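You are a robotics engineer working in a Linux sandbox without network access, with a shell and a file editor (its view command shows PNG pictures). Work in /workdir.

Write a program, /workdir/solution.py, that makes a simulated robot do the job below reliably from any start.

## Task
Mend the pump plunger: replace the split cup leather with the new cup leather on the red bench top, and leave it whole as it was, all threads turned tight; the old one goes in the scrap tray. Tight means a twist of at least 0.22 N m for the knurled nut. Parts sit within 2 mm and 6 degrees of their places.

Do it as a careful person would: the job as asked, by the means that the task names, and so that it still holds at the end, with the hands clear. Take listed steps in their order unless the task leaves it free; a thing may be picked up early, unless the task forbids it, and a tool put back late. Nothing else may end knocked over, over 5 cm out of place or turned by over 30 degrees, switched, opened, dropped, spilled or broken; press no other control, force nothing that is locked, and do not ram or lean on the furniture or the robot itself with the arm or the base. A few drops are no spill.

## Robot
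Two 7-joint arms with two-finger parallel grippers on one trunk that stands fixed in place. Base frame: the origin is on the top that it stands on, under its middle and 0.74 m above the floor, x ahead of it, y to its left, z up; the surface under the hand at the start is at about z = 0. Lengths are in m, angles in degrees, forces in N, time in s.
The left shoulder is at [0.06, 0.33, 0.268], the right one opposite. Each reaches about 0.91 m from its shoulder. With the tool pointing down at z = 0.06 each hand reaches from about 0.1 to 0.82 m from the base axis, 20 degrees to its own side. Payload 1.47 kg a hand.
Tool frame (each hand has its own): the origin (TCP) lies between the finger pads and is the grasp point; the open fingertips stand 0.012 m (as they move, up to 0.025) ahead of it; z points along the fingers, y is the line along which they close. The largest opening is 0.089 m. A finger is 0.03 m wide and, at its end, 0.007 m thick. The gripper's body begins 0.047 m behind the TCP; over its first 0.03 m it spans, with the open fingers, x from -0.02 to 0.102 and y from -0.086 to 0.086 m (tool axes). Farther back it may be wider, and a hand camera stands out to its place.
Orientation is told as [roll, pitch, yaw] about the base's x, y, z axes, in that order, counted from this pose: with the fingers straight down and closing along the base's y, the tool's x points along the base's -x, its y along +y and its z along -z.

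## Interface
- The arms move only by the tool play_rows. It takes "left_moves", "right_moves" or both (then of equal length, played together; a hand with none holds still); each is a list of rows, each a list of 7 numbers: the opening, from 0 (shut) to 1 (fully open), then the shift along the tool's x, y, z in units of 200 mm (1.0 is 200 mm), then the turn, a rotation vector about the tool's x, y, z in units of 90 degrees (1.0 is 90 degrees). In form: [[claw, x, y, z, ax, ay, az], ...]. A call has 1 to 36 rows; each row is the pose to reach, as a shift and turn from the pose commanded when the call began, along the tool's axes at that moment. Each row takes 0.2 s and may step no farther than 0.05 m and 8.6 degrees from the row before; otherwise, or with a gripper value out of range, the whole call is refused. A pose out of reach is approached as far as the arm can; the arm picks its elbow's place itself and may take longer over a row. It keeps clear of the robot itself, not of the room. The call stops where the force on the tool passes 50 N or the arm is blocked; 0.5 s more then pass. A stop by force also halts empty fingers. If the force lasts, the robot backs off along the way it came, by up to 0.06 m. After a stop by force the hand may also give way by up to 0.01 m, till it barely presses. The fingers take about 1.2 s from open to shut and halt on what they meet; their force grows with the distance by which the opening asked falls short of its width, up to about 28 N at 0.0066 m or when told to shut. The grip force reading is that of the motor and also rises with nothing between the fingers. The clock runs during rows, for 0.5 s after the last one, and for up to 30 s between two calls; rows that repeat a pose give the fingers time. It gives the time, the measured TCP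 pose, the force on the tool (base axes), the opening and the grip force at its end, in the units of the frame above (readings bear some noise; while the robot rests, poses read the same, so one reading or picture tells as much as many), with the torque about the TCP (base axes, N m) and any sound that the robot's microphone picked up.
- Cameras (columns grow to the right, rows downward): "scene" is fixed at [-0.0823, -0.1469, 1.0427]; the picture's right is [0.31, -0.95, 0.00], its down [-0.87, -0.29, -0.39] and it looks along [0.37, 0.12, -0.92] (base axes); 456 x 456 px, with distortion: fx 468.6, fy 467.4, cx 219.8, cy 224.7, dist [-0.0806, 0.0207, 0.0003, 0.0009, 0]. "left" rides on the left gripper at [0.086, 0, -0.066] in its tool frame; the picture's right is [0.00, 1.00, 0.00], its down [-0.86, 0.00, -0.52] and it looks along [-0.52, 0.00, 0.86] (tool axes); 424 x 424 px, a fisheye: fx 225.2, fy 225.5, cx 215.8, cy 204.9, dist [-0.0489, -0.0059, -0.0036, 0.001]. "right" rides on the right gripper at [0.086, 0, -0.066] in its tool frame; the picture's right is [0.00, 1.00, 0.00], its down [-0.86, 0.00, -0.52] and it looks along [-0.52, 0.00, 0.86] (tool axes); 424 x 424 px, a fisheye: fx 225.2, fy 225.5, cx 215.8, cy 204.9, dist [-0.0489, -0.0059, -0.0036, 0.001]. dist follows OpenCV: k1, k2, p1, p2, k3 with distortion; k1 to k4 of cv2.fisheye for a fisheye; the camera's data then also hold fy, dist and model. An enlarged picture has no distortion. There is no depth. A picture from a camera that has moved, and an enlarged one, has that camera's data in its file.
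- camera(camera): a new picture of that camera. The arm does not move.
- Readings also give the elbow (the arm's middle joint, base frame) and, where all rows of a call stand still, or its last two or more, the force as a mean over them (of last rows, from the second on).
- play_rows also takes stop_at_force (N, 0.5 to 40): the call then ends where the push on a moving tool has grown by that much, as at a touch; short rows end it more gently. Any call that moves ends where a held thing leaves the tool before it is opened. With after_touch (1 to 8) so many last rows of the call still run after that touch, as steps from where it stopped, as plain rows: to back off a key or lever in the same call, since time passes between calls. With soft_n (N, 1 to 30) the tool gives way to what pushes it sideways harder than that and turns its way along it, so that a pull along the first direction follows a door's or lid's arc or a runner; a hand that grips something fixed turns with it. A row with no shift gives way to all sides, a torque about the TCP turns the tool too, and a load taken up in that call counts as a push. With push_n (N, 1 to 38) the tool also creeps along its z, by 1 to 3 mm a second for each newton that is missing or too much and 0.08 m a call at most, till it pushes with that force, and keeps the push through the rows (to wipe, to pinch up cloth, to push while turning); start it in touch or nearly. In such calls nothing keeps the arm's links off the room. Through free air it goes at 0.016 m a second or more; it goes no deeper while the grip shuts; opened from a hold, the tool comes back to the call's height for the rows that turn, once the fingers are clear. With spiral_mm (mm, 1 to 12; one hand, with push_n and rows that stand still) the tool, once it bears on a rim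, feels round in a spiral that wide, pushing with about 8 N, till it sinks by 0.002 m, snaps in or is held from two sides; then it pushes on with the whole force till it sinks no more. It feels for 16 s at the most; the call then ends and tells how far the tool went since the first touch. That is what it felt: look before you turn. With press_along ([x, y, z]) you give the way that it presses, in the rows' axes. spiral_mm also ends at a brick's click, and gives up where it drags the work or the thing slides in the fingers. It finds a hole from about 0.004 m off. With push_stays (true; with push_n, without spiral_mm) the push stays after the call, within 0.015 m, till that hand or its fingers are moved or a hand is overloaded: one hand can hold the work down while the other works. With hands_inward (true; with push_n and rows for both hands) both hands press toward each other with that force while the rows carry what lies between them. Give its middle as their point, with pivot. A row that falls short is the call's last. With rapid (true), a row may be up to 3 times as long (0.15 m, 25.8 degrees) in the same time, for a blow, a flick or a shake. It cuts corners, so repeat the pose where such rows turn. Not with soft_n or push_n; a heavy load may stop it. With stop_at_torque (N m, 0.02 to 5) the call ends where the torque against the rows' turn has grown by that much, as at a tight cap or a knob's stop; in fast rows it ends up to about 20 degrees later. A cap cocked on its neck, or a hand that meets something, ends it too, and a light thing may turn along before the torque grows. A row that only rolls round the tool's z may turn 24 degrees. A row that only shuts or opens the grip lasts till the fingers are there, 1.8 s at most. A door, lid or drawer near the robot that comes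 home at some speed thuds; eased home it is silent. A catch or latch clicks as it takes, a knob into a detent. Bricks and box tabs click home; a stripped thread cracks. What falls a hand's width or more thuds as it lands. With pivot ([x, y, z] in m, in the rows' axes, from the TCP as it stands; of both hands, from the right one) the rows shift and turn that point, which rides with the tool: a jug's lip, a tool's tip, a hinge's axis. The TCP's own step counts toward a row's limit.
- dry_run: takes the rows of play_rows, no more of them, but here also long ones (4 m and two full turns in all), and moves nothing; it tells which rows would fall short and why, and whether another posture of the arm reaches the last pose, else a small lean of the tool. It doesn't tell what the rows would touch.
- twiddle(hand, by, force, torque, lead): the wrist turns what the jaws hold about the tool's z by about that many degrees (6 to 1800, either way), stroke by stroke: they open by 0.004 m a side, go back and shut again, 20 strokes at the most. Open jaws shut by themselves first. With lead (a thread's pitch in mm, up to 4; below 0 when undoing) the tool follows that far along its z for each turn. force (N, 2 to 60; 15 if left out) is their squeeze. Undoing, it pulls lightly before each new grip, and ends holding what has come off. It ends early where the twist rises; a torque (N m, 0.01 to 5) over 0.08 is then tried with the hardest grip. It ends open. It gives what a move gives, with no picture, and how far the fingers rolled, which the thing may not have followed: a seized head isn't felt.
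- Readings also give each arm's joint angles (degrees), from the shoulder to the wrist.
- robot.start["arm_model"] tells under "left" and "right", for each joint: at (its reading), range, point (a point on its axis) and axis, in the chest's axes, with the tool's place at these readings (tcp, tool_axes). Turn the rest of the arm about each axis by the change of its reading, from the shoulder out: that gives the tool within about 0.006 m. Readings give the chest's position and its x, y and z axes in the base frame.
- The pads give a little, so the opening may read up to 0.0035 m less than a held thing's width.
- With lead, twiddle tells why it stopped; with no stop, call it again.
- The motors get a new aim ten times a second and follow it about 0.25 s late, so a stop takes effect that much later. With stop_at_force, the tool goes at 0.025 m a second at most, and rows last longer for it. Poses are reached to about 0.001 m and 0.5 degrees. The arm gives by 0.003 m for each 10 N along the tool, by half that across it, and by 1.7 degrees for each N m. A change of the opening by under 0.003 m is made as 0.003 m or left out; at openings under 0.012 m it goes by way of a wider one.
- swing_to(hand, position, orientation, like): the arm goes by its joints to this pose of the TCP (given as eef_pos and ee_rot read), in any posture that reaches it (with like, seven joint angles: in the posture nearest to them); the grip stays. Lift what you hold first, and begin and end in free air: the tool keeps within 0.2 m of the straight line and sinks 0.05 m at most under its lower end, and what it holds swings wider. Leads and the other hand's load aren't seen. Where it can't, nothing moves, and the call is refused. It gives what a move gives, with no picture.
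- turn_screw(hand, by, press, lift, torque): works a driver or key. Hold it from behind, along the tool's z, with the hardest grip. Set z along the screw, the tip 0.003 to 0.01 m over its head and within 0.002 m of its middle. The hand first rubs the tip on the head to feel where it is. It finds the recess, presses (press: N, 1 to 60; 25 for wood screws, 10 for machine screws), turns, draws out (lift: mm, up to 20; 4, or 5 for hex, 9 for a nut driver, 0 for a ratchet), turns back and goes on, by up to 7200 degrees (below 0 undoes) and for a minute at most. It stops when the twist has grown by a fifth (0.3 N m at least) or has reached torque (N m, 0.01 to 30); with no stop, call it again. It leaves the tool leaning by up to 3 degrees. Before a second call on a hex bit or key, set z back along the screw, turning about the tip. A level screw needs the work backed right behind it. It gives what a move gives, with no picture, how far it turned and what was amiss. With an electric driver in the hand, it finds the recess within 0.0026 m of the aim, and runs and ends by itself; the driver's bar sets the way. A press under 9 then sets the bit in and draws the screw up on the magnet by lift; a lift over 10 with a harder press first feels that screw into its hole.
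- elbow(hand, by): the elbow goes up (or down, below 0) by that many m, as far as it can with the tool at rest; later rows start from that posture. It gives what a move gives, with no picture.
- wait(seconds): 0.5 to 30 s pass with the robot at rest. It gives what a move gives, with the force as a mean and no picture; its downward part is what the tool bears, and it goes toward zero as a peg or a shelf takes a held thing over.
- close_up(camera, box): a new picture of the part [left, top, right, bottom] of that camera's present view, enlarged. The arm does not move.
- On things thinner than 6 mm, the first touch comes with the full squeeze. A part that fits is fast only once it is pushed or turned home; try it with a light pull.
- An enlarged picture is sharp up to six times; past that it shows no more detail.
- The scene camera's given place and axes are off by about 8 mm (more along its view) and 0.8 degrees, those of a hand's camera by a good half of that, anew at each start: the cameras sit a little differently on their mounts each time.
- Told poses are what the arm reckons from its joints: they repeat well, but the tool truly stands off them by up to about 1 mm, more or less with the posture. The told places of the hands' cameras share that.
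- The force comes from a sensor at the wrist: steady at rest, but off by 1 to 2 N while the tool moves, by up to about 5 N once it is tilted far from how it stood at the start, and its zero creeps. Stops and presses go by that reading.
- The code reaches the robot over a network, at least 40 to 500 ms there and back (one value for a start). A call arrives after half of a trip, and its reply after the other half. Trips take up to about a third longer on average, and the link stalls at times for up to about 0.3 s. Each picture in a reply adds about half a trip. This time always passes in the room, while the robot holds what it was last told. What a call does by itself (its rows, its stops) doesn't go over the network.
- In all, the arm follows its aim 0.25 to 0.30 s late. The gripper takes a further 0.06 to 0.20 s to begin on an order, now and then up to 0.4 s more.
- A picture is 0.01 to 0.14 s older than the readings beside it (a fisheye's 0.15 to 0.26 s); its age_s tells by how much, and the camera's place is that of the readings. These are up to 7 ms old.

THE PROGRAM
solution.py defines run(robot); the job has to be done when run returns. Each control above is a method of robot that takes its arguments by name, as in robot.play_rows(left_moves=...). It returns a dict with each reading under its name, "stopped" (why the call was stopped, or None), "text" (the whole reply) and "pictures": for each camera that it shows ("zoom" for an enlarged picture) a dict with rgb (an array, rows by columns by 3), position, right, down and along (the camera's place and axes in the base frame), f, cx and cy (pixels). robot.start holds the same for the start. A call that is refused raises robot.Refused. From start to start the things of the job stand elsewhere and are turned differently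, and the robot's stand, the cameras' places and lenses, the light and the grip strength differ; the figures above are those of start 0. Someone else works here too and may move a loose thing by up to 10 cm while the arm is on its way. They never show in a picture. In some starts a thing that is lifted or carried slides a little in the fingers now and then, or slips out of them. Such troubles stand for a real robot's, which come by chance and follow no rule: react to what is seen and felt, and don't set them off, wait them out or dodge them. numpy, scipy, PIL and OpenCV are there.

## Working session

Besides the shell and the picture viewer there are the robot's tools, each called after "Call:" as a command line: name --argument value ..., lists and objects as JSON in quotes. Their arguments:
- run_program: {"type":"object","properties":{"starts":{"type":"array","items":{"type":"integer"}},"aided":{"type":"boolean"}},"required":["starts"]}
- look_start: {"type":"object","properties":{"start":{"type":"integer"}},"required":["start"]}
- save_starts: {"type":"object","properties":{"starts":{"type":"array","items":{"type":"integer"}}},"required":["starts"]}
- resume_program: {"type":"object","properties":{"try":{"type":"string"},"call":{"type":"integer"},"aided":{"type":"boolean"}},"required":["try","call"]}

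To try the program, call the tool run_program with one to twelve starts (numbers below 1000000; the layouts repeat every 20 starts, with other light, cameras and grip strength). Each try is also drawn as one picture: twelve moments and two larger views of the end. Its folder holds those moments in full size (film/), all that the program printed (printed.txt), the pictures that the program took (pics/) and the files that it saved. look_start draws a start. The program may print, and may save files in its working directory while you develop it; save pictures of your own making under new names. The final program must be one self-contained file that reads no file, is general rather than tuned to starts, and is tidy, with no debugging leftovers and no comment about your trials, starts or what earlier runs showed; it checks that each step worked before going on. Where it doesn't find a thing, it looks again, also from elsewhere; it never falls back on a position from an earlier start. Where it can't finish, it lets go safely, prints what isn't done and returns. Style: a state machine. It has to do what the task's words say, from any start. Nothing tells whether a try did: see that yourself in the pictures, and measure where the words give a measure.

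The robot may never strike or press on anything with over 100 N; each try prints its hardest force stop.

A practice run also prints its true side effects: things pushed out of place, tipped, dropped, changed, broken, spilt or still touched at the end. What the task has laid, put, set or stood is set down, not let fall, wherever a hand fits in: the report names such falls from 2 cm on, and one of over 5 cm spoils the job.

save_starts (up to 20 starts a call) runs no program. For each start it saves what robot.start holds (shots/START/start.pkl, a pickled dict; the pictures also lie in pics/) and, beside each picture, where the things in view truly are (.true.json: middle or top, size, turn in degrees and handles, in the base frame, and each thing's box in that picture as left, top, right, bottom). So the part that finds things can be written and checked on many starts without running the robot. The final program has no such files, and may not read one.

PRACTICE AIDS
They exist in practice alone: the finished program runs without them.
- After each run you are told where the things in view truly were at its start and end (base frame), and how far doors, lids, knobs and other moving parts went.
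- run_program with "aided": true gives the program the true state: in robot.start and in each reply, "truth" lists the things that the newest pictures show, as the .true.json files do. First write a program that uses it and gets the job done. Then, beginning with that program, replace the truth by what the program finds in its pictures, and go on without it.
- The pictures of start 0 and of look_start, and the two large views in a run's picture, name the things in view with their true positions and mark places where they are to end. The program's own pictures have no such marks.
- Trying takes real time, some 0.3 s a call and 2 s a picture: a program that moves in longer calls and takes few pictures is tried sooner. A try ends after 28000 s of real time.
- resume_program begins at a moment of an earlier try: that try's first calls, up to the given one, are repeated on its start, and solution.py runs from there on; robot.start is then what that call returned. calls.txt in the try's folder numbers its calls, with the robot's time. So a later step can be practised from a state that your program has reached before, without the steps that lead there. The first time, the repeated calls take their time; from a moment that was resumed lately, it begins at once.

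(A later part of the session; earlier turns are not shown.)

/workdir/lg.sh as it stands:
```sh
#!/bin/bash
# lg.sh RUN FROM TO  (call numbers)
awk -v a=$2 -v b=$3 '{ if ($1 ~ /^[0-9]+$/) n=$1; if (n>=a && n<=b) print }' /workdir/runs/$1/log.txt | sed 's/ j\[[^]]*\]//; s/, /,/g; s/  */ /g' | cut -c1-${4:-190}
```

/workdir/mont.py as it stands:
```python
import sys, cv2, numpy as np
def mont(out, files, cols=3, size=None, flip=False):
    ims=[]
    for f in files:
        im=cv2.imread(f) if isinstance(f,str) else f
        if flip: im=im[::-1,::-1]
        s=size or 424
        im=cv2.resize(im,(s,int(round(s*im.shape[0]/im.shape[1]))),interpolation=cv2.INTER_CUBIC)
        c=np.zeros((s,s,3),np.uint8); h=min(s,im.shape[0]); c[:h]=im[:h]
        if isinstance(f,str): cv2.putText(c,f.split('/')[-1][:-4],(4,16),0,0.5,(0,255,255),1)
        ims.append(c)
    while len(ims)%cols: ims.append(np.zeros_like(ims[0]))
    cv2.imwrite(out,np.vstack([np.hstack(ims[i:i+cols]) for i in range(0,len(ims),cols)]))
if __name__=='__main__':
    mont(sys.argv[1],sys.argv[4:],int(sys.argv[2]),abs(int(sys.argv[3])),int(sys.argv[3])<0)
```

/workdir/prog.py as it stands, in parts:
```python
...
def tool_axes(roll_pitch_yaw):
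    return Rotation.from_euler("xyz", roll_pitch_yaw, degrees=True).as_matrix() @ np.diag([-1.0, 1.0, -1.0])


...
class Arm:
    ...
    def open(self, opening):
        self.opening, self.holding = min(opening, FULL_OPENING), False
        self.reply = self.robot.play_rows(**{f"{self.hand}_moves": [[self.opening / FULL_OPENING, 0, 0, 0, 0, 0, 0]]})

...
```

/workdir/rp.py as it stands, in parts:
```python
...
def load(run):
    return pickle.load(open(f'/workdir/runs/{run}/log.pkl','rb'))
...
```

```bash
cd /workdir && ./lg.sh 020_start1029 84 104; echo ......; ./lg.sh 020_start1029 298 400 150
```

```text
 84 [141.6] r p[0.2612,-0.0921,0.1543] r[-0.4,0.0,129.6] F[2.8,3.8,-2.8] Mz0.0 g0.0397 T[0.262,-0.092,0.136] y83 t0 E r0.8 t0.2 z-1.3
 85 [144.2] r p[0.2614,-0.0924,0.1557] r[0.3,-0.5,-30.7] F[4.2,0.7,0.0] Mz-0.03 g0.0397 T[0.262,-0.092,0.137] y-78 t0 E r0.7 t-0.1 z0.1
 86 [146.1] r p[0.2614,-0.0924,0.1557] r[0.2,-0.5,-30.7] F[0.0,0.2,0.0] Mz0.0 g0.0557 T[0.262,-0.092,0.137] y-78 t0 
 87 [147.1] r p[0.261,-0.0933,0.1557] r[0.2,-0.5,-30.7] F[0.2,0.1,-0.2] Mz0.01 g0.0557 T[0.262,-0.092,0.137] y-78 t0 E r-0.3 t-0.4 z0.6
 88 [149.7] r p[0.2608,-0.0924,0.1547] r[0.1,0.3,129.1] F[-0.2,-0.1,0.2] Mz0.0 g0.0557 T[0.262,-0.092,0.137] y-78 t0 E r0.3 t0.3 z-0.4
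 89 [151.4] r p[0.2612,-0.0922,0.1552] r[-0.2,0.2,129.4] F[2.4,2.7,-0.2] Mz0.01 g0.0368 T[0.262,-0.092,0.137] y-72 t0 
 90 [152.4] r p[0.2612,-0.0921,0.1552] r[-0.2,0.2,129.4] F[3.3,3.6,-2.5] Mz0.02 g0.0368 T[0.262,-0.092,0.137] y-72 t0 E r0.8 t0.2 z-1.5
 91 [155.0] r p[0.2611,-0.0926,0.156] r[0.2,0.0,-30.2] F[1.0,0.5,-0.1] Mz0.0 g0.0368 T[0.261,-0.092,0.137] y128 t1 E r0.3 t-0.0 z-0.7
 92 [157.3] r p[0.2605,-0.093,0.162] r[0.2,0.0,-30.4] F[0.5,0.4,-1.3] Mz0.0 g0.0368 T[0.261,-0.093,0.144] y128 t1 [6] E r-0.4 t0.2 z-0.7
 93 [158.3] r p[0.2606,-0.0929,0.1644] r[0.3,0.0,-30.4] F[0.5,0.2,-0.9] Mz0.0 g0.0368 T[0.261,-0.093,0.146] y128 t1 [15] E r-0.2 t0.2 z0.0
PARK knurled nut @ 93
 94 dry every row is in reach
 95 [162.2] r p[0.1607,-0.0122,0.164] r[0.4,0.3,-138.0] F[0.4,0.3,0.2] Mz0.0 g0.0032 T[0.154,-0.028,0.008] y26 t0 stopped in row 13 (right hand): the held thing left the tool; the commanded 
SEARCH knurled nut @ 95
 96 [164.4] r p[0.1608,-0.0124,0.1639] r[0.4,0.3,-138.0] F[0.4,0.3,0.3] Mz0.0 g0.0888 T[0.154,-0.028,0.008] y26 t0 
 97 dry every row is in reach
 98 [166.9] r p[0.1601,-0.0124,0.32] r[0.0,0.3,-138.0] F[0.1,1.1,0.4] Mz0.0 g0.0888 T[0.154,-0.028,0.008] y26 t0 E r-0.4 t0.5 z0.0
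 99 [168.6] r p[0.1605,-0.0128,0.3199] r[-0.1,-0.2,-107.5] F[0.3,0.5,0.1] Mz0.0 g0.0888 T[0.154,-0.028,0.008] y26 t0 E r-0.6 t0.0 z-0.1
 100 [169.6] r p[0.1603,-0.0125,0.3201] r[-0.1,-0.2,-107.6] F[0.7,0.2,0.1] Mz0.0 g0.0888 T[0.154,-0.028,0.008] y26 t0 E r-0.4 t0.3 z0.1
 101 camera {'camera': 'right'}
 102 close_up {'camera': 'right','box': [179,106,251,178]}
 FIT fit_standing knurled nut [153.85,-28.62,-0.02,0.0,-0.01] exp [154.0,-28.0,0.0] match 0.8
DECIDE knurled nut @ 102
LIFT_OFF fibre washer @ 102
 103 [172.6] r p[0.1603,-0.0125,0.3201] r[-0.1,-0.2,-107.6] F[0.4,0.3,0.2] Mz0.0 g0.0589 T[0.262,-0.092,0.119] y-45 t0 
 104 [174.5] r p[0.2605,-0.0935,0.3203] r[0.0,0.2,-130.2] F[0.2,0.4,0.3] Mz0.0 g0.0589 T[0.262,-0.092,0.119] y-45 t0 E r-0.8 t-0.2 z0.3
......
 298 [504.2] elbow r p[0.1544,-0.0283,0.072] r[0.0,0.0,-137.2] F[0.3,0.5,-0.4] Mz0.0 g0.0557 T[0.154,-0.028,0.008] y26 t0 ['right hand out of reach,ap
 299 [505.4] r p[0.1543,-0.0283,0.072] r[0.0,0.0,-137.2] F[0.3,0.6,-0.3] Mz0.0 g0.0557 T[0.154,-0.028,0.008] y26 t0 E r0.4 t-0.3 z0.6
 300 close_up {'camera': 'right','box': [165,166,267,268]}
 FIT fit_standing knurled nut [153.4,-28.95,0.08,0.07,0.06] exp [153.9,-28.6,0.0] match 0.87
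 301 [507.0] r p[0.1527,-0.0287,0.0561] r[0.0,-0.1,-137.2] F[0.4,0.3,-0.3] Mz0.0 g0.0557 T[0.154,-0.028,0.008] y26 t0 E r0.0 t0.7 z-0.3
 302 [509.1] r p[0.1531,-0.0281,0.0263] r[0.0,0.0,-137.2] F[0.4,0.5,0.1] Mz0.01 g0.0557 T[0.154,-0.028,0.008] y26 t0 [6] E r0.7 t0.5 z-0.1
 303 [510.7] r p[0.1531,-0.028,0.0265] r[0.0,0.1,-137.2] F[0.3,0.1,0.6] Mz0.0 g0.0365 T[0.154,-0.027,0.008] y21 t0 
 304 [512.2] r p[0.1532,-0.0288,0.0561] r[0.0,0.0,-137.2] F[0.5,0.6,0.0] Mz0.0 g0.004 T[0.157,-0.031,0.008] y24 t0 stopped in row 2 (right hand): the 
SEARCH knurled nut @ 304
 305 [514.4] r p[0.1531,-0.0288,0.0559] r[0.0,0.0,-137.2] F[0.5,0.6,-0.2] Mz0.0 g0.0888 T[0.157,-0.031,0.008] y24 t0 
 306 dry every row is in reach
 307 [517.4] r p[0.1531,-0.0294,0.3202] r[-0.1,0.1,-137.2] F[0.6,0.4,-0.4] Mz-0.01 g0.0888 T[0.157,-0.031,0.008] y24 t0 E r-0.6 t-0.1 z0.2
 308 [519.0] r p[0.1531,-0.029,0.3202] r[-0.1,0.0,-107.0] F[0.5,0.7,-0.1] Mz-0.01 g0.0888 T[0.157,-0.031,0.008] y24 t0 E r-0.2 t0.0 z0.2
 309 [520.1] r p[0.1533,-0.0291,0.3201] r[-0.1,0.0,-107.2] F[0.4,0.8,-0.3] Mz0.0 g0.0888 T[0.157,-0.031,0.008] y24 t0 E r-0.3 t-0.2 z0.1
 310 camera {'camera': 'right'}
 311 close_up {'camera': 'right','box': [182,98,254,170]}
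 FIT fit_standing knurled nut [156.42,-31.93,0.01,0.0,0.01] exp [156.0,-30.0,0.0] match 0.86
DECIDE knurled nut @ 311
FETCH knurled nut @ 311
 312 dry every row is in reach
 313 [523.3] r p[0.1533,-0.0291,0.32] r[-0.1,0.0,-107.2] F[0.5,0.7,-0.1] Mz-0.01 g0.056 T[0.157,-0.031,0.008] y24 t0 
 314 [525.1] r p[0.1563,-0.032,0.3203] r[-0.1,0.2,-67.9] F[0.5,0.7,0.3] Mz0.0 g0.056 T[0.157,-0.031,0.008] y24 t0 E r-0.1 t0.1 z0.3
 315 [527.8] r p[0.1562,-0.0319,0.0714] r[-0.1,0.0,-68.1] F[0.6,0.3,0.0] Mz-0.01 g0.056 T[0.157,-0.031,0.008] y24 t0 E r-0.0 t0.2 z0.0
 316 [529.0] r p[0.1563,-0.0319,0.0718] r[0.0,0.1,-68.1] F[0.7,0.3,0.0] Mz0.0 g0.056 T[0.157,-0.031,0.008] y24 t0 E r-0.0 t0.1 z0.4
 317 close_up {'camera': 'right','box': [167,168,265,266]}
 FIT fit_standing knurled nut [156.47,-31.86,0.18,-0.11,0.13] exp [156.4,-31.9,0.0] match 0.86
 318 [530.6] r p[0.1559,-0.0321,0.0561] r[-0.1,0.1,-68.1] F[0.1,0.4,0.1] Mz-0.01 g0.056 T[0.157,-0.031,0.008] y24 t0 E r-0.4 t0.5 z-0.3
 319 [532.7] r p[0.156,-0.0317,0.0265] r[0.0,0.1,-68.1] F[-0.1,0.6,0.2] Mz0.01 g0.056 T[0.157,-0.031,0.008] y24 t0 [6] E r0.0 t0.5 z0.1
 320 [534.6] r p[0.1562,-0.0315,0.0267] r[0.0,0.1,-68.1] F[-0.1,0.6,0.6] Mz0.0 g0.0397 T[0.156,-0.031,0.008] y24 t0 
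 321 [535.7] r p[0.1564,-0.0315,0.0569] r[0.0,0.2,-68.1] F[0.4,1.0,-0.4] Mz0.01 g0.0397 T[0.156,-0.031,0.038] y24 t0 E r0.3 t0.2 z0.5
FIT knurled nut @ 321
 322 [537.7] r p[0.1564,-0.0328,0.2144] r[-0.1,0.1,-68.1] F[0.4,0.6,-0.9] Mz-0.01 g0.0397 T[0.156,-0.032,0.196] y24 t0 E r-0.9 t-0.2 z-0.6
 323 [539.6] r p[0.2609,-0.0934,0.2154] r[0.0,0.0,-30.2] F[0.2,0.4,-0.8] Mz-0.01 g0.0397 T[0.261,-0.093,0.197] y62 t0 E r-0.4 t-0.4 z0.4
 324 [540.8] r p[0.2609,-0.0933,0.215] r[0.0,-0.1,-30.4] F[0.2,0.4,-1.0] Mz-0.01 g0.0397 T[0.261,-0.093,0.196] y62 t0 E r-0.4 t-0.3 z0.0
 325 close_up {'camera': 'right','box': [154,178,276,300]}
 FIT fit_held knurled nut [260.31,-94.31,188.66,-0.49,0.06] exp [260.9,-93.3,188.6] match 0.81
 FIT fit_standing rod [261.15,-93.09,0.12,-0.07,0.04] exp [260.9,-92.8,0.0] match 0.95
 326 [542.9] r p[0.2614,-0.0924,0.1685] r[0.0,-0.1,-30.4] F[-0.1,0.5,-0.1] Mz0.0 g0.0397 T[0.262,-0.092,0.15] y62 t0 E r-0.5 t-0.1 z0.2
 327 [544.4] r p[0.2615,-0.092,0.158] r[0.0,0.0,-30.4] F[0.2,0.2,-0.8] Mz0.0 g0.0397 T[0.262,-0.092,0.139] y62 t0 E r-0.4 t0.1 z-0.3
START_THREAD knurled nut @ 327
 328 [546.4] r p[0.2613,-0.0922,0.1559] r[0.0,0.0,-30.4] F[0.1,-0.7,-0.1] Mz0.0 g0.0397 T[0.262,-0.092,0.137] y62 t0 [3] STOP 6 ( E r-0.7 t0.1 z0.0
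 329 [547.4] r p[0.2613,-0.0922,0.1559] r[0.0,0.0,-30.4] F[0.3,-0.4,0.0] Mz0.0 g0.0397 T[0.262,-0.092,0.137] y62 t0 E r-0.7 t0.1 z0.5
 330 [553.3] r p[0.2614,-0.0924,0.1545] r[-0.1,0.0,129.6] F[4.2,6.2,-3.1] Mz0.03 g0.0397 T[0.262,-0.092,0.136] y-138 t0 [0.2] E r1.5 t-0.2 z0.2
 331 [554.9] r p[0.2614,-0.0924,0.1545] r[-0.2,0.0,129.4] F[3.5,5.2,-2.4] Mz0.01 g0.0397 T[0.262,-0.092,0.136] y-138 t0 [6] STOP 4 ( E r1.5 t-0.2 z0.0
 332 [556.3] r p[0.2601,-0.0939,0.1548] r[-0.2,-0.1,129.9] F[0.2,0.4,-0.2] Mz0.0 g0.0557 T[0.262,-0.092,0.136] y-138 t0 
TIGHTEN knurled nut @ 332
 333 [557.3] r p[0.2608,-0.093,0.1548] r[-0.2,0.0,129.9] F[0.0,0.6,-0.1] Mz0.0 g0.0557 T[0.262,-0.092,0.136] y-138 t0 E r-0.2 t-0.1 z0.6
 334 [560.0] r p[0.2604,-0.0927,0.1543] r[-0.1,0.1,-29.8] F[0.1,0.2,0.3] Mz0.0 g0.0557 T[0.262,-0.092,0.136] y-138 t0 E r-0.2 t0.4 z0.1
 335 [561.6] r p[0.2612,-0.0922,0.1549] r[0.2,0.0,-30.1] F[2.6,2.8,-0.1] Mz0.02 g0.0365 T[0.262,-0.092,0.136] y-142 t0 
 336 [562.6] r p[0.2612,-0.0922,0.1549] r[0.2,0.1,-30.1] F[1.9,2.8,1.3] Mz0.02 g0.0365 T[0.262,-0.092,0.136] y-142 t0 E r0.7 t0.2 z1.2
 337 [565.3] r p[0.2614,-0.0925,0.1537] r[0.1,0.0,129.8] F[1.9,3.9,0.2] Mz0.02 g0.0365 T[0.262,-0.092,0.135] y17 t0 [0.15] E r0.6 t-0.2 z0.0
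 338 [567.3] r p[0.2614,-0.0924,0.1536] r[0.1,0.0,129.8] F[-0.1,0.5,0.2] Mz0.01 g0.056 T[0.262,-0.092,0.135] y17 t0 
 339 [568.4] r p[0.2609,-0.0933,0.1537] r[0.1,0.0,129.8] F[0.1,0.8,0.5] Mz-0.01 g0.056 T[0.262,-0.092,0.135] y17 t0 E r-0.4 t-0.3 z0.6
 340 [571.0] r p[0.2604,-0.093,0.153] r[0.2,0.2,-30.0] F[0.2,0.2,0.0] Mz0.0 g0.056 T[0.262,-0.092,0.135] y17 t0 E r-0.5 t0.2 z-0.1
 341 [573.2] r p[0.2609,-0.0923,0.1535] r[0.3,0.2,-30.3] F[3.3,4.0,-0.1] Mz-0.03 g0.0397 T[0.262,-0.092,0.135] y17 t0 
 342 [574.2] r p[0.2609,-0.0923,0.1535] r[0.3,0.2,-30.3] F[2.4,3.8,0.5] Mz-0.03 g0.0397 T[0.262,-0.092,0.135] y17 t0 E r0.4 t0.3 z0.9
 343 [576.9] r p[0.2616,-0.0923,0.1525] r[-0.1,-0.1,130.0] F[2.3,5.6,0.2] Mz0.04 g0.0397 T[0.262,-0.092,0.134] y178 t0 [0.15] E r0.9 t-0.2 z-0.1
 344 [579.2] r p[0.2616,-0.0923,0.1524] r[-0.1,0.0,129.9] F[0.1,0.4,0.3] Mz0.0 g0.0557 T[0.262,-0.092,0.134] y178 t0 
 345 [580.3] r p[0.261,-0.0933,0.1526] r[-0.1,-0.1,129.9] F[0.1,0.3,0.1] Mz0.0 g0.0557 T[0.262,-0.092,0.134] y178 t0 E r-0.3 t-0.4 z0.6
 346 [583.0] r p[0.2608,-0.093,0.1524] r[0.0,0.1,-29.9] F[0.2,0.6,0.2] Mz-0.01 g0.0557 T[0.262,-0.092,0.134] y178 t0 E r-0.2 t-0.1 z0.4
 347 [585.1] r p[0.2612,-0.0923,0.1528] r[0.3,0.1,-30.1] F[2.2,3.6,0.3] Mz0.03 g0.0365 T[0.262,-0.092,0.134] y172 t0 
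 348 [586.1] r p[0.2612,-0.0923,0.1527] r[0.3,0.1,-30.1] F[1.6,2.9,1.6] Mz0.01 g0.0365 T[0.262,-0.092,0.133] y172 t0 E r0.6 t0.1 z1.2
 349 [588.8] r p[0.2615,-0.0923,0.1517] r[0.0,0.1,129.6] F[2.1,4.3,-0.1] Mz0.03 g0.0365 T[0.262,-0.092,0.132] y-28 t0 [0.15] E r0.8 t-0.1 z0.2
 350 [591.0] r p[0.2615,-0.0923,0.1516] r[0.0,0.1,129.7] F[0.1,0.4,-0.2] Mz-0.01 g0.056 T[0.262,-0.092,0.132] y-28 t0 
 351 [592.1] r p[0.2609,-0.0932,0.1505] r[0.0,0.1,129.7] F[0.3,0.6,-0.1] Mz0.0 g0.056 T[0.262,-0.092,0.132] y-28 t0 E r-0.3 t-0.3 z-0.4
 352 [594.8] r p[0.2609,-0.0924,0.1511] r[0.1,0.0,-30.0] F[0.2,0.0,-0.1] Mz-0.02 g0.056 T[0.262,-0.092,0.132] y-28 t0 E r0.3 t0.3 z0.2
 353 [596.4] r p[0.2613,-0.0924,0.1511] r[0.3,0.0,-30.3] F[2.3,2.5,-0.1] Mz-0.01 g0.0397 T[0.262,-0.092,0.132] y-28 t0 
 354 [597.4] r p[0.2613,-0.0924,0.1511] r[0.3,0.0,-30.3] F[1.7,2.1,1.4] Mz-0.01 g0.0397 T[0.262,-0.092,0.132] y-28 t0 E r0.6 t-0.1 z0.7
 355 [600.1] r p[0.2613,-0.0922,0.1501] r[0.0,0.0,129.6] F[3.0,4.6,0.0] Mz0.04 g0.0397 T[0.262,-0.092,0.131] y132 t0 [0.15] E r0.7 t0.1 z-0.3
 356 [602.4] r p[0.2613,-0.0922,0.1501] r[0.1,0.0,129.5] F[0.4,0.1,0.2] Mz-0.01 g0.0557 T[0.262,-0.092,0.131] y132 t0 
 357 [603.5] r p[0.2609,-0.093,0.1499] r[0.0,0.0,129.5] F[0.4,-0.1,0.2] Mz-0.01 g0.0557 T[0.262,-0.092,0.131] y132 t0 E r-0.1 t-0.1 z0.1
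 358 [606.1] r p[0.2612,-0.093,0.1501] r[0.1,0.2,-29.9] F[0.1,0.0,0.4] Mz-0.01 g0.0557 T[0.262,-0.092,0.131] y132 t0 E r0.1 t-0.4 z0.3
 359 [608.3] r p[0.2612,-0.0926,0.1504] r[0.3,0.1,-30.1] F[1.9,2.7,0.4] Mz-0.02 g0.0368 T[0.262,-0.092,0.131] y127 t0 
 360 [609.4] r p[0.2612,-0.0925,0.1504] r[0.3,0.1,-30.1] F[1.5,2.3,2.0] Mz-0.03 g0.0365 T[0.262,-0.092,0.131] y127 t0 E r0.4 t-0.0 z1.2
 361 [612.0] r p[0.2613,-0.0922,0.1489] r[0.0,0.1,129.7] F[3.0,6.1,0.1] Mz0.03 g0.0365 T[0.262,-0.092,0.13] y-73 t0 [0.15] E r0.7 t0.1 z-0.3
 362 [613.4] r p[0.2607,-0.0929,0.1491] r[-0.1,0.0,129.7] F[1.0,0.1,0.1] Mz-0.01 g0.056 T[0.262,-0.092,0.13] y-73 t0 
 363 [614.4] r p[0.2607,-0.0929,0.1491] r[-0.1,0.0,129.7] F[0.9,0.1,0.3] Mz-0.01 g0.056 T[0.262,-0.092,0.13] y-73 t0 E r-0.2 t0.1 z0.4
 364 [617.1] r p[0.261,-0.0924,0.1487] r[0.2,0.1,-30.1] F[0.4,0.5,0.5] Mz-0.02 g0.056 T[0.262,-0.092,0.13] y-73 t0 E r0.4 t0.2 z0.0
 365 [619.3] r p[0.261,-0.0923,0.1485] r[0.3,0.0,-30.3] F[1.2,1.3,2.1] Mz0.01 g0.0397 T[0.262,-0.092,0.13] y-73 t0 
 366 [627.3] r p[0.2613,-0.0925,0.1479] r[-0.2,-0.1,150.0] F[2.5,4.4,0.0] Mz0.02 g0.0397 T[0.262,-0.092,0.129] y108 t0 [0.15] 
 367 [628.9] r p[0.2612,-0.0925,0.1478] r[-0.2,0.0,130.0] F[2.0,4.4,0.1] Mz-0.04 g0.0397 T[0.262,-0.092,0.129] y88 t0 [0.15] E r0.4 t-0.0 z0.2
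 368 [630.8] r p[0.2612,-0.0925,0.1477] r[-0.2,0.0,130.0] F[0.5,0.6,0.1] Mz-0.02 g0.0557 T[0.262,-0.092,0.129] y88 t0 
 369 [631.9] r p[0.2612,-0.0925,0.1478] r[-0.2,0.0,130.0] F[0.5,0.5,0.2] Mz-0.01 g0.0557 T[0.262,-0.092,0.129] y88 t0 E r0.4 t-0.0 z0.2
 370 [634.5] r p[0.261,-0.0935,0.1473] r[0.0,0.2,-30.0] F[0.5,0.4,0.1] Mz-0.01 g0.0557 T[0.262,-0.092,0.129] y88 t0 E r-0.4 t-0.5 z-0.3
 371 [636.6] r p[0.2615,-0.0926,0.1477] r[0.2,0.2,-30.1] F[2.7,2.7,0.1] Mz0.02 g0.0376 T[0.262,-0.092,0.129] y88 t0 
 372 [638.9] r p[0.2614,-0.0928,0.1475] r[0.2,0.2,-58.1] F[1.0,0.5,0.1] Mz0.07 g0.0371 T[0.262,-0.092,0.129] y58 t0 [0.15] stopped in row 7 (right han
RECOVER knurled nut @ 372
 373 [640.3] r p[0.2615,-0.0929,0.1475] r[0.2,0.2,-58.0] F[0.4,0.0,0.1] Mz-0.01 g0.0557 T[0.262,-0.092,0.129] y58 t0 
 374 [643.3] r p[0.2615,-0.093,0.1999] r[0.2,0.2,-58.0] F[0.4,0.1,-0.1] Mz-0.02 g0.0557 T[0.262,-0.092,0.129] y58 t0 [20] E r-0.1 t-0.2 z-0.1
DECIDE knurled nut @ 374
TIGHTEN knurled nut @ 374
 375 [644.4] r p[0.2615,-0.093,0.2] r[0.2,0.2,-58.0] F[0.4,0.1,0.0] Mz-0.02 g0.0557 T[0.262,-0.092,0.129] y58 t0 
 376 [646.0] r p[0.2612,-0.0928,0.1997] r[0.3,0.2,-30.1] F[0.3,0.8,0.2] Mz0.0 g0.0557 T[0.262,-0.092,0.129] y58 t0 E r0.2 t-0.2 z-0.3
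 377 [647.0] r p[0.2609,-0.093,0.1805] r[0.2,0.2,-30.2] F[0.0,0.3,0.2] Mz-0.01 g0.0557 T[0.262,-0.092,0.129] y58 t0 E r-0.1 t-0.1 z0.5
 378 [649.2] r p[0.2612,-0.0925,0.1479] r[0.2,0.2,-30.2] F[0.5,0.7,0.1] Mz0.0 g0.0557 T[0.262,-0.092,0.129] y58 t0 [8] E r0.4 t-0.0 z0.3
 379 [650.2] r p[0.2611,-0.0926,0.1477] r[0.3,0.2,-30.2] F[0.2,0.6,0.1] Mz-0.01 g0.0557 T[0.262,-0.092,0.129] y58 t0 E r0.3 t-0.0 z0.1
 380 [651.3] r p[0.2611,-0.0926,0.1477] r[0.3,0.2,-30.2] F[0.4,0.5,0.0] Mz0.0 g0.0557 T[0.262,-0.092,0.129] y58 t0 E r0.3 t-0.0 z0.1
 381 [653.5] r p[0.2613,-0.0923,0.1477] r[0.1,0.2,-30.2] F[2.8,3.9,-0.1] Mz-0.02 g0.0397 T[0.262,-0.092,0.129] y58 t0 
 382 [654.5] r p[0.2614,-0.0924,0.1477] r[0.1,0.2,-30.6] F[0.4,1.3,0.2] Mz-0.11 g0.0392 T[0.262,-0.092,0.129] y55 t0 [0.15] stopped in row 2 (right ha
RECOVER knurled nut @ 382
 383 [656.0] r p[0.2614,-0.0924,0.1477] r[0.1,0.2,-30.5] F[0.4,0.3,0.0] Mz-0.01 g0.0557 T[0.262,-0.092,0.129] y55 t0 
 384 [658.9] r p[0.2613,-0.0926,0.2004] r[0.1,0.2,-30.5] F[-0.1,0.0,0.3] Mz-0.01 g0.0557 T[0.262,-0.092,0.129] y55 t0 [20] E r-0.2 t-0.1 z0.4
DECIDE knurled nut @ 384
TIGHTEN knurled nut @ 384
 385 [659.9] r p[0.2613,-0.0928,0.2001] r[0.1,0.2,-30.5] F[-0.2,0.0,0.3] Mz-0.02 g0.0557 T[0.262,-0.092,0.129] y55 t0 
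 386 [661.0] r p[0.2613,-0.0928,0.2001] r[0.1,0.2,-30.0] F[-0.1,-0.2,0.1] Mz-0.02 g0.0557 T[0.262,-0.092,0.129] y55 t0 E r0.3 t-0.3 z0.1
 387 [662.0] r p[0.2605,-0.0937,0.1795] r[0.0,0.3,-30.0] F[0.4,0.3,0.0] Mz-0.01 g0.0557 T[0.262,-0.092,0.129] y55 t0 E r-0.9 t-0.3 z-0.5
 388 [664.2] r p[0.2608,-0.0928,0.1475] r[0.1,0.2,-30.0] F[-0.1,0.1,0.2] Mz-0.02 g0.0557 T[0.262,-0.092,0.129] y55 t0 [8] E r-0.0 t0.1 z-0.1
 389 [665.3] r p[0.2607,-0.0928,0.1477] r[0.1,0.2,-30.0] F[0.0,0.4,0.0] Mz-0.01 g0.0557 T[0.262,-0.092,0.129] y55 t0 E r-0.1 t0.1 z0.1
 390 [666.3] r p[0.2607,-0.0928,0.1477] r[0.1,0.2,-30.0] F[-0.1,0.1,0.1] Mz-0.01 g0.0557 T[0.262,-0.092,0.129] y55 t0 E r-0.1 t0.1 z0.1
 391 [668.5] r p[0.261,-0.0923,0.1479] r[0.3,0.2,-30.0] F[2.5,2.6,0.4] Mz-0.02 g0.0392 T[0.262,-0.092,0.129] y55 t0 
 392 [669.6] r p[0.2613,-0.0924,0.1479] r[0.3,0.2,-30.8] F[2.0,0.7,0.5] Mz-0.14 g0.0392 T[0.262,-0.092,0.129] y52 t0 [0.15] stopped in row 2 (right ha
RECOVER knurled nut @ 392
 393 [671.0] r p[0.2611,-0.0925,0.1477] r[0.2,0.2,-30.4] F[0.2,0.6,-0.2] Mz-0.01 g0.0563 T[0.262,-0.092,0.129] y52 t0 
 394 [673.9] r p[0.261,-0.0926,0.2001] r[0.3,0.2,-30.4] F[0.2,0.1,-0.1] Mz-0.02 g0.0563 T[0.262,-0.092,0.129] y52 t0 [20] E r-0.3 t0.1 z0.1
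DECIDE knurled nut @ 394
TIGHTEN knurled nut @ 394
 395 [675.0] r p[0.2611,-0.0926,0.2001] r[0.2,0.2,-30.4] F[0.4,-0.1,-0.3] Mz-0.01 g0.0563 T[0.262,-0.092,0.129] y52 t0 
 396 [676.0] r p[0.2611,-0.0926,0.2001] r[0.3,0.2,-29.9] F[0.4,0.3,-0.2] Mz-0.02 g0.0563 T[0.262,-0.092,0.129] y52 t0 E r0.3 t-0.0 z0.1
 397 [677.1] r p[0.2605,-0.0931,0.1799] r[0.2,0.2,-29.9] F[0.4,0.3,0.0] Mz-0.02 g0.0563 T[0.262,-0.092,0.129] y52 t0 E r-0.5 t0.1 z-0.1
 398 [679.2] r p[0.2604,-0.0931,0.148] r[0.2,0.2,-29.9] F[0.2,0.2,0.2] Mz-0.01 g0.0563 T[0.262,-0.092,0.129] y52 t0 [8] E r-0.5 t0.2 z0.4
 399 [680.2] r p[0.2603,-0.0931,0.1478] r[0.3,0.2,-29.9] F[0.1,0.3,-0.1] Mz-0.01 g0.0563 T[0.262,-0.092,0.129] y52 t0 E r-0.6 t0.3 z0.2
 400 [681.3] r p[0.2603,-0.0931,0.1478] r[0.3,0.2,-29.9] F[0.2,0.3,0.0] Mz-0.01 g0.0563 T[0.262,-0.092,0.129] y52 t0 E r-0.6 t0.3 z0.2
```

```bash
cd /workdir && ./lg.sh 020_start1023 9 20 | cut -c1-170; echo; grep -o "^ *[0-9]* \[[0-9.]*\] [a-z]* *[lr] \|STOP\| E r.*$" runs/020_start1021/log.txt | tr -d '\n' | sed 's/\[[0-9.]*\]//g; s/  */ /g; s/ l / /g' | cut -c1-6500
```

```text
 9 [14.4] swing r p[0.2516,-0.4904,0.44] r[0.1,-0.2,20.3] F[0.2,0.3,0.1] Mz0.0 g0.0888 
CALIBRATE @ 9
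 10 [15.4] l p[0.2503,0.1702,0.38] r[0.0,0.0,0.0] F[0.0,-0.1,0.2] Mz-0.01 g0.0888 
 11 [19.1] l p[0.1659,0.001,0.3801] r[0.0,-0.1,108.0] F[0.0,-0.2,-0.2] Mz0.0 g0.0888 E r0.3 t-0.7 z0.1
 12 [20.5] elbow l p[0.1659,0.001,0.3799] r[0.0,0.1,108.0] F[0.0,-0.1,0.2] Mz-0.01 g0.0888 ['left hand out of reach,approached as far as the arm can: row 1']
 13 [22.6] l p[0.1669,0.0028,0.2145] r[0.1,-0.3,108.0] F[0.0,0.0,0.3] Mz0.0 g0.0888 E r-1.1 t0.8 z-0.5
 14 [23.8] l p[0.1669,0.0027,0.2149] r[0.1,-0.1,108.0] F[0.0,-0.2,0.5] Mz-0.01 g0.0888 E r-1.0 t0.8 z-0.1
 15 close_up {'camera': 'left','box': [168,150,264,246]}
 FIT fit_standing knurled nut [170.01,-0.24,115.89,-0.03,0.03] exp [166.5,1.5,121.0] match 0.72
 16 [27.6] l p[0.1702,0.0002,0.2148] r[0.1,-0.1,18.4] F[-0.3,-0.3,0.0] Mz0.0 g0.0888 E r-0.4 t0.3 z-0.2
 17 [28.8] l p[0.1699,0.0009,0.1706] r[0.1,-0.1,18.4] F[0.1,-0.2,0.3] Mz0.0 g0.0888 E r-1.1 t0.3 z0.6
 18 [30.0] l p[0.17,0.0008,0.1702] r[0.1,-0.1,18.4] F[0.0,-0.4,0.3] Mz0.0 g0.0888 E r-1.0 t0.3 z0.2
 19 close_up {'camera': 'left','box': [152,174,274,296]}
 FIT fit_standing knurled nut [170.37,-0.55,115.82,0.02,0.07] exp [170.0,-0.2,121.0] match 0.74
 20 [33.8] l p[0.1705,0.0003,0.1706] r[0.1,-0.2,108.4] F[0.1,-0.2,0.1] Mz0.0 g0.0888 E r-0.6 t0.5 z0.6

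 1 E r0.1 t-0.3 z0.1 2 r E r-0.3 t0.2 z-0.7 3 swing r 4 swing 8 r E r0.2 t-0.1 z0.1 9 swing r 10 11 E r0.6 t-0.1 z0.6 12 E r-0.3 t-0.3 z0.0 13 E r-0.3 t0.1 z-0.2 15 E r0.1 t0.1 z0.0 16 E r-0.6 t0.2 z-0.3 17 E r-0.5 t0.2 z0.0 19 E r-0.1 t-0.3 z-0.3 20 E r-0.2 t-0.4 z-0.4 22 E r-0.1 t0.4 z-0.1 23 elbow 24 E r0.1 t0.0 z0.9 25 E r-0.0 t0.1 z0.7 27 E r0.5 t-0.2 z0.8 28 E r0.2 t0.4 z0.3 29 E r0.2 t0.4 z0.3 31 E r0.2 t0.5 z-0.1 32 E r0.1 t0.3 z0.2 34 E r-0.4 t-0.2 z0.0 35 E r0.0 t0.1 z0.3 37 E r-0.3 t0.2 z0.4 38 E r-0.2 t-0.0 z0.2 39 E r-0.2 t0.1 z0.4 41 42 E r-0.1 t0.0 z0.7 43 E r0.1 t0.3 z-0.1 44 E r0.7 t0.1 z0.6 45 E r0.5 t-0.0 z0.5 46 E r0.5 t-0.0 z0.4 47 48 E r0.4 t-0.0 z-1.1 49 E r-0.2 t-0.9 z-0.1 50 51 E r0.7 t0.1 z0.5 52 E r0.4 t-0.1 z0.6 53 54 E r0.4 t-0.2 z-1.1 55 E r-0.1 t-0.5 z0.1 56 57 E r0.0 t-0.4 z0.7 58 E r-0.1 t-0.4 z0.2 59 60 E r0.1 t-0.4 z-1.3 61 E r-0.0 t-0.8 z-0.3 62 63 E r0.3 t0.6 z0.0 64 E r0.3 t-0.4 z0.5 65 66 E r0.1 t-0.4 z-1.1 67 E r-0.2 t-1.1 z-0.2 68 69 E r0.0 t0.2 z0.9 70 E r0.4 t0.2 z0.4 71 72 E r0.2 t0.2 z-1.2 73 E r0.1 t-1.2 z-0.3 74 75 E r0.2 t0.3 z0.1 76 E r0.5 t-0.4 z0.2 77 78 E r0.2 t-0.4 z-1.4 79 E r-0.0 t-0.8 z-0.3 80 81 E r0.1 t0.7 z0.2 82 E r-0.2 t-0.3 z0.5 83 84 E r0.0 t-0.4 z-0.9 85 E r0.0 t-0.7 z0.1 86 87 E r-0.1 t-0.8 z0.5 88 E r0.2 t-0.2 z0.2 89 90 E r0.1 t-0.4 z-1.5 91 E r-0.0 t0.1 z0.6 92 E r-0.3 t0.2 z0.3 93 E r-0.1 t0.1 z0.3 95 E r0.4 t0.6 z0.5 96 E r-0.1 t0.3 z0.2 97 E r0.1 t0.4 z-0.1 98 STOP E r0.4 t0.6 z0.0 99 100 E r0.4 t0.2 z0.5 101 102 E r-0.1 t0.2 z-0.1 103 E r0.1 t-0.1 z0.1 104 E r-0.3 t-0.2 z0.2 105 106 E r-0.1 t-0.2 z0.7 108 E r-0.1 t-0.1 z-0.6 109 E r-0.0 t-0.1 z0.2 110 E r-0.3 t0.3 z-0.2 111 E r-0.6 t0.3 z-0.1 112 STOP E r-0.1 t0.2 z0.0 113 114 E r-0.1 t0.1 z0.4 115 116 E r-0.6 t-0.0 z0.2 117 E r-0.4 t-0.3 z-0.3 118 E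 r0.0 t0.0 z-0.2 119 120 E r-0.2 t0.1 z0.0 122 E r0.6 t0.6 z-0.8 123 E r0.2 t0.0 z-0.6 124 E r0.6 t0.3 z-0.1 125 STOP E r0.8 t0.4 z0.0 126 127 E r0.6 t0.1 z-0.3 128 129 E r-0.0 t0.8 z0.0 130 E r-0.4 t-0.2 z0.0 131 E r0.2 t-0.1 z0.6 132 133 E r-0.1 t0.4 z0.7 135 E r-0.1 t0.1 z0.1 136 E r-0.2 t-0.1 z-0.1 137 E r-0.1 t-0.3 z0.2 138 STOP E r-0.2 t-0.5 z0.0 139 140 E r-0.4 t-0.2 z0.4 141 142 E r-0.6 t0.1 z0.5 143 E r0.2 t-0.4 z0.5 144 E r-0.3 t-0.1 z0.1 145 146 E r0.2 t0.2 z0.8 148 E r0.2 t1.2 z0.1 149 E r-0.3 t0.3 z0.4 150 E r-0.4 t0.4 z-0.3 151 STOP E r-0.3 t0.3 z0.0 152 153 E r-0.8 t0.1 z0.5 154 155 E r-0.8 t0.5 z0.5 156 E r-0.7 t-0.2 z0.3 157 E r-0.2 t0.1 z-0.3 158 159 E r0.4 t0.4 z0.2 160 E r-0.1 t0.1 z0.5 161 E r0.9 t0.3 z-0.2 164 E r0.7 t1.0 z-0.5 165 elbow 166 E r-0.2 t-0.4 z0.2 167 E r-0.5 t-0.7 z0.2 168 STOP E r0.1 t-0.4 z0.0 169 170 E r-0.7 t-0.6 z0.2 173 174 E r-0.8 t-0.1 z0.0 175 E r-1.1 t1.2 z-0.8 176 E r-1.1 t0.3 z-0.0 177 E r-1.8 t0.3 z-0.2 179 E r-1.5 t0.6 z-0.2 180 E r-2.2 t0.6 z-0.4 181 182 E r-1.7 t0.6 z-0.5 183 E r-1.4 t1.1 z-0.5 184 E r-0.8 t0.4 z-0.4 185 E r-0.7 t0.5 z-0.4 187 E r-1.3 t-0.2 z-0.0 188 E r-1.7 t-0.1 z-0.4 189 E r-1.3 t0.1 z-0.1 190 E r-1.4 t-0.2 z0.2 191 E r-1.1 t-0.1 z-0.2 192 193 E r-1.4 t-0.2 z-0.9 195 196 E r-1.0 t1.5 z-0.5 197 E r-1.3 t1.1 z-0.7 198 E r-1.9 t1.2 z-0.7 200 E r-1.2 t1.8 z-0.3 201 E r-1.6 t1.3 z-0.4 202 203 E r-1.7 t0.8 z-0.9 204 205 207 E r-0.5 t0.3 z0.3 208 E r-0.0 t0.3 z0.4 209 E r0.1 t0.3 z0.3 213 214 E r-0.4 t-0.6 z0.1 215 E r0.2 t0.1 z0.1 216 E r-0.1 t0.2 z0.0 218 E r-0.2 t0.4 z-0.1 219 E r0.1 t0.6 z0.4 220 221 E r-0.5 t0.3 z0.1 222 E r-0.8 t0.1 z-0.4 223 E r-0.0 t-0.0 z0.2 224 E r0.1 t0.4 z0.1 226 E r-0.3 t0.4 z0.4 227 E r-0.4 t-0.3 z-0.1 228 E r0.1 t-0.1 z0.4 229 E r-0.1 t0.0 z-0.3 230 STOP E r-0.4 t-0.2 z0.0 231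 232 E r-0.5 t-0.2 z0.2 234 235 E r-0.3 t0.4 z-0.3 236 E r-0.2 t-0.6 z0.4 237 E r-0.2 t-0.4 z0.3 239 E r-0.2 t-0.4 z-0.0 240 E r-0.7 t0.2 z-0.5 241 242 E r-0.6 t0.4 z-0.3 243 E r-0.8 t0.4 z-0.4 244 E r0.0 t-0.7 z0.0 245 E r-0.4 t-0.4 z0.1 247 E r-0.1 t0.5 z-0.5 248 E r-0.4 t-0.1 z-0.2 249 E r-0.0 t-0.1 z-0.2 250 E r-0.2 t0.0 z-0.5 251 E r0.2 t0.2 z0.7 252 253 E r-1.0 t-0.3 z0.1 255 256 E r0.3 t-0.5 z-0.7 257 E r-0.4 t-0.2 z-0.1 258 E r-0.0 t-0.1 z0.1 260 E r-0.5 t0.4 z-0.5 261 E r-0.3 t-0.4 z-0.1 262 263 E r-0.5 t-0.6 z-0.6 264 E r-0.3 t0.0 z-0.3 265 E r-0.2 t-0.2 z-0.3 266 E r-0.1 t-0.3 z0.1 268 E r0.2 t0.0 z0.5 269 E r-0.3 t-0.5 z-0.3 270 E r-0.1 t-0.5 z0.1 271 E r0.0 t-0.1 z-0.2 272 STOP E r0.1 t0.0 z0.0 273 274 E r-0.5 t-0.2 z-0.1 276 277 E r-0.0 t0.4 z-0.6 278 E r-0.1 t0.3 z-0.1 279 E r-0.4 t0.3 z-0.2 281 E r-0.4 t0.5 z-0.2 282 E r-0.8 t0.4 z-0.0 283 284 E r-0.1 t-0.1 z-0.3 285 E r-0.2 t-0.3 z0.4 286 E r-0.0 t-0.0 z-0.2 287 E r-0.1 t-0.1 z-0.5 289 E r-0.4 t0.2 z-0.7 290 291 292 E r-0.1 t0.0 z-0.2 293 E r0.4 t0.1 z-0.3 294 E r0.4 t0.1 z-0.3 297 E r-0.1 t-0.1 z-0.2 298 E r-0.1 t0.6 z-0.2 299 E r-0.1 t0.7 z-0.2 305 E r0.2 t0.2 z-0.2 306 E r0.0 t-0.3 z-0.1 312 E r-0.4 t-0.6 z-0.4 313 E r-0.7 t-0.1 z-0.2 319 E r0.3 t-0.1 z-0.2 320 E r0.2 t-0.1 z-0.3 326 E r-0.3 t1.0 z-0.4 327 E r-0.5 t0.6 z-0.1 332 E r0.3 t0.6 z-0.5 333 swing 334 swing r 336 r E r0.4 t-0.3 z0.3 337 r E r-0.2 t0.1 z0.1 338 r E r-0.1 t0.2 z0.0 344 r E r-0.3 t0.3 z0.2 345 r E r-0.4 t0.1 z-0.1 351 r E r-0.3 t-0.0 z0.5 352 r E r-0.1 t0.1 z0.0 358 r E r-0.2 t-0.2 z-0.8 359 r E r0.4 t-0.4 z-0.6 365 r E r-0.0 t-0.1 z-0.6 366 elbow r 367 r E r-0.4 t0.7 z0.6 368 elbow r 369 r E r0.5 t-0.5 z-0.5 374 r E r0.4 t-0.5 z-0.4
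```

```bash
cd /workdir && cat > t_held.py <<'EOF'
from rp import *
for run in sys.argv[1:]:
    start,log,fits=load(run); print(run,[l.strip() for l in open(f'runs/{run}/log.txt') if 'CAL ' in l][-1:])
    for f in fits:
        if f[1]!='fit_held': continue
        r=[x[2] for x in log[:f[0]] if 'time' in x[2]][-1]; h=log[f[0]-1][1]['camera']; p=np.array(r[h+'_eef_pos'])
        print('  ',f[0],f[2][:12].ljust(12),(f[3][:3]-p*1e3)@f[7],f[3][3:],round(f[4],2),r[h+'_finger_gap'],r[h+'_ee_rot'])
EOF
python t_held.py 019_start1028 020_start1021 020_start1026 020_start1029; grep -c "STOP" runs/020*/log.txt; grep "^FIT \|^PARK" runs/020_start1026/log.txt runs/020_start1029/log.txt | cut -d: -f2 | tr '\n' ';'
```

```text
019_start1028 ['CAL [-3.66  5.49  7.5   0.36 -0.06  0.22] [220.27  49.12 121.     0.     0.  ] 0.4']
   188 cup leather  [ 0.42  0.1  24.78] [0.08 0.27] 0.89 0.0536 [0.1, 0.1, 120.1]
   197 cup leather  [ 0.56  0.08 24.97] [0.04 0.42] 0.87 0.0536 [0.1, 0.1, 120.1]
   218 brass spacer [ 0.21 -0.26 26.29] [-0.12 -0.41] 0.9 0.0452 [0.1, -0.2, 119.7]
   241 cup leather  [-0.09 -0.19 25.34] [0.09 0.15] 0.92 0.0536 [0.2, 0.2, 119.5]
   262 iron followe [ 1.33  0.25 24.96] [-0.11 -0.19] 0.89 0.05 [0.2, 0.1, 119.8]
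   299 fibre washer [ 1.08  0.21 24.73] [-0.03 -0.06] 0.94 0.0428 [0.2, -0.1, 119.5]
   320 knurled nut  [ 0.7   0.37 26.15] [ 0.2  -0.47] 0.86 0.0392 [-0.2, -0.1, -140.4]
020_start1021 ['CAL [ 5.45  0.03  2.77 -0.21  0.58  0.29] [332.15 163.82 121.     0.     0.  ] 0.43']
   186 cup leather  [ 1.84 -0.39 24.12] [-0.04  0.04] 0.91 0.054 [0.1, 0.0, 148.8]
   225 brass spacer [-0.01 -0.14 24.8 ] [-0.11 -0.02] 0.89 0.0448 [0.1, -0.1, 148.7]
   246 cup leather  [ 0.36 -0.42 25.01] [ 0.33 -0.26] 0.93 0.0532 [0.0, -0.1, 148.6]
   267 iron followe [ 0.42 -0.51 27.79] [-0.08 -0.13] 0.82 0.0484 [-0.1, 0.0, 148.7]
   288 fibre washer [-0.58 -0.28 24.24] [ 0.4  -0.55] 0.75 0.0416 [-0.2, 0.0, 148.6]
020_start1026 ['CAL [-3.79  2.92  5.77  0.47  0.01  0.  ] [ 271.87 -100.44  121.      0.      0.  ] 0.4']
   191 cup leather  [-0.97  1.26 24.6 ] [0.01 0.11] 0.89 0.0536 [0.0, 0.0, -132.7]
   220 brass spacer [ 2.36  1.36 24.98] [ 0.24 -0.01] 0.91 0.0452 [0.0, -0.2, -132.4]
   244 cup leather  [ 0.58  0.8  23.93] [-0.26 -0.21] 0.87 0.054 [0.0, 0.2, -132.4]
   273 iron followe [ 1.95  0.97 25.49] [0.16 0.19] 0.85 0.0485 [0.2, -0.1, -132.6]
   294 fibre washer [ 0.36  1.12 23.96] [ 0.17 -0.08] 0.85 0.0416 [0.0, 0.2, -132.5]
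   315 knurled nut  [-1.78  0.35 24.87] [0.02 0.13] 0.69 0.0365 [-0.1, -0.1, -32.7]
020_start1029 ['CAL [-7.1  -3.34  1.9   0.12 -0.39  0.14] [260.88 -92.81 121.     0.     0.  ] 0.36']
   190 cup leather  [-0.64  0.01 24.81] [0.35 0.31] 0.88 0.0528 [0.0, -0.1, -130.4]
   219 brass spacer [-1.12 -0.34 25.11] [-0.2   0.13] 0.88 0.0448 [0.1, 0.0, -130.3]
   240 cup leather  [-0.95  0.08 24.86] [-0.2  -0.17] 0.85 0.0536 [0.0, 0.2, -130.1]
   265 iron followe [-0.92  0.22 24.67] [-0.07  0.41] 0.92 0.0496 [0.1, 0.1, -130.2]
   286 fibre washer [-1.05  0.04 23.88] [0.39 0.44] 0.94 0.0429 [-0.1, 0.2, -130.1]
   325 knurled nut  [ 0.04 -1.17 26.34] [-0.49  0.06] 0.81 0.0397 [0.0, -0.1, -30.4]
runs/020_start1021/log.txt:8
runs/020_start1023/log.txt:0
runs/020_start1026/log.txt:18
runs/020_start1029/log.txt:15
PARK knurled nut @ 92;PARK fibre washer @ 106;PARK iron follower @ 120;PARK cup leather @ 133;PARK brass spacer @ 149;FIT cup leather @ 186;FIT brass spacer @ 216;FIT cup leather @ 239;FIT iron follower @ 269;FIT fibre washer @ 290;FIT knurled nut @ 311;PARK knurled nut @ 93;PARK fibre washer @ 108;PARK iron follower @ 122;PARK cup leather @ 135;PARK brass spacer @ 148;FIT cup leather @ 185;FIT brass spacer @ 215;FIT cup leather @ 236;FIT iron follower @ 261;FIT fibre washer @ 282;FIT knurled nut @ 321;
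```

```bash
cd /workdir && cat > t_cam.py <<'EOF'
from rp import *
for run in sys.argv[1:]:
    start,log,fits=load(run); print(run); r=start
    for n,(name,kw,x) in enumerate(log,1):
        if 'time' in x: r=x
        if name in('camera','close_up'):
            h=kw['camera']; pic=list(x['pictures'].values())[0]; A=tool_axes(r[h+'_ee_rot'])
            print('  ',n,name,(pic['position']-np.array(r[h+'_eef_pos']))@A*1e3, (pic['position']-np.array(r[h+'_eef_pos'])-A@[0.086,0,-0.066])*1e3,r[h+'_ee_rot'][2],r[h+'_eef_pos'],np.array(pic['right'])@A*57.3 if name=='camera' else '')
EOF
python t_cam.py 020_start1026 | cut -c1-170
```

```text
020_start1026
   5 camera [ 86.31  -0.65 -65.95] [-0.32 -0.65 -0.05] -0.1 [0.2497, 0.1702, 0.3804] [-0.01 57.3  -0.01]
   6 camera [ 84.97  -1.14 -67.29] [ 1.03 -1.13  1.3 ] 0.2 [0.2499, -0.1696, 0.3794] [ 0.03 57.3  -0.22]
   7 close_up [ 86.31  -0.75 -65.95] [-0.32 -0.75 -0.05] -0.1 [0.2497, 0.1702, 0.3804] 
   15 close_up [ 87.21   1.18 -66.7 ] [1.69 0.1  0.7 ] -132.6 [0.2699, -0.1021, 0.2153] 
   19 close_up [ 87.36  -0.73 -66.8 ] [ 1.5  -0.38  0.8 ] 137.7 [0.2732, -0.0964, 0.1699] 
   22 close_up [ 86.95   1.11 -66.85] [ 1.45 -0.06  0.85] -133.0 [0.2755, -0.0986, 0.1693] 
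   25 close_up [ 85.63   0.65 -66.55] [0.71 0.23 0.55] -42.6 [0.2744, -0.0979, 0.1697] 
   29 close_up [ 87.11   0.96 -66.3 ] [1.46 0.16 0.3 ] -132.5 [0.3022, -0.1253, 0.1896] 
   32 close_up [ 87.04   0.89 -66.6 ] [1.36 0.16 0.6 ] -132.5 [0.2429, -0.0708, 0.1902] 
   35 close_up [ 86.88   1.16 -66.4 ] [ 1.46 -0.14  0.4 ] -132.5 [0.2391, -0.134, 0.19] 
   39 camera [ 86.73   1.2  -66.45] [ 1.38 -0.28  0.45] -132.9 [0.2891, -0.0819, 0.1702] [-0.06 57.3   0.05]
   165 camera [ 87.25   0.21 -66.45] [ 1.26 -0.07  0.45] -173.8 [0.2823, -0.3062, 0.1998] [-0.04 57.3  -0.34]
   173 close_up [ 87.58   0.24 -66.35] [ 1.57 -0.31  0.35] 177.4 [0.2806, -0.3012, 0.0783] 
   182 close_up [ 86.9    0.94 -66.55] [1.3  0.06 0.55] -131.3 [0.2231, 0.0885, 0.0695] 
   191 close_up [ 86.79   1.15 -66.8 ] [ 1.38 -0.2   0.8 ] -132.7 [0.2718, -0.0998, 0.2158] 
   212 close_up [ 84.97  -0.03 -66.35] [ 0.95 -0.39  0.35] -20.6 [0.1722, -0.1402, 0.071] 
   220 close_up [ 87.06   1.27 -66.8 ] [ 1.66 -0.08  0.8 ] -132.4 [0.2718, -0.0998, 0.2148] 
   235 close_up [ 86.61   0.96 -66.65] [1.14 0.05 0.65] -120.3 [0.1322, 0.06, 0.0692] 
   244 close_up [ 87.19   0.76 -66.7 ] [1.37 0.36 0.7 ] -132.4 [0.2715, -0.1004, 0.2147] 
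   265 close_up [ 85.03   0.53 -66.65] [ 1.09 -0.17  0.65] -37.2 [0.3715, 0.0805, 0.0707] 
   273 close_up [ 86.98   0.84 -66.65] [1.28 0.16 0.65] -132.6 [0.2717, -0.1002, 0.215] 
   286 close_up [ 86.23   0.82 -66.6 ] [0.83 0.18 0.6 ] -93.4 [0.2917, 0.0195, 0.0692] 
   294 close_up [ 87.24   1.11 -66.8 ] [1.66 0.16 0.8 ] -132.5 [0.2712, -0.1, 0.2148] 
   307 close_up [ 87.54   0.65 -66.7 ] [ 1.67 -0.11  0.7 ] -161.0 [0.1723, -0.0399, 0.0709] 
   315 close_up [ 85.34   0.28 -66.75] [ 0.7  -0.12  0.75] -32.7 [0.2716, -0.1002, 0.2146] 
```

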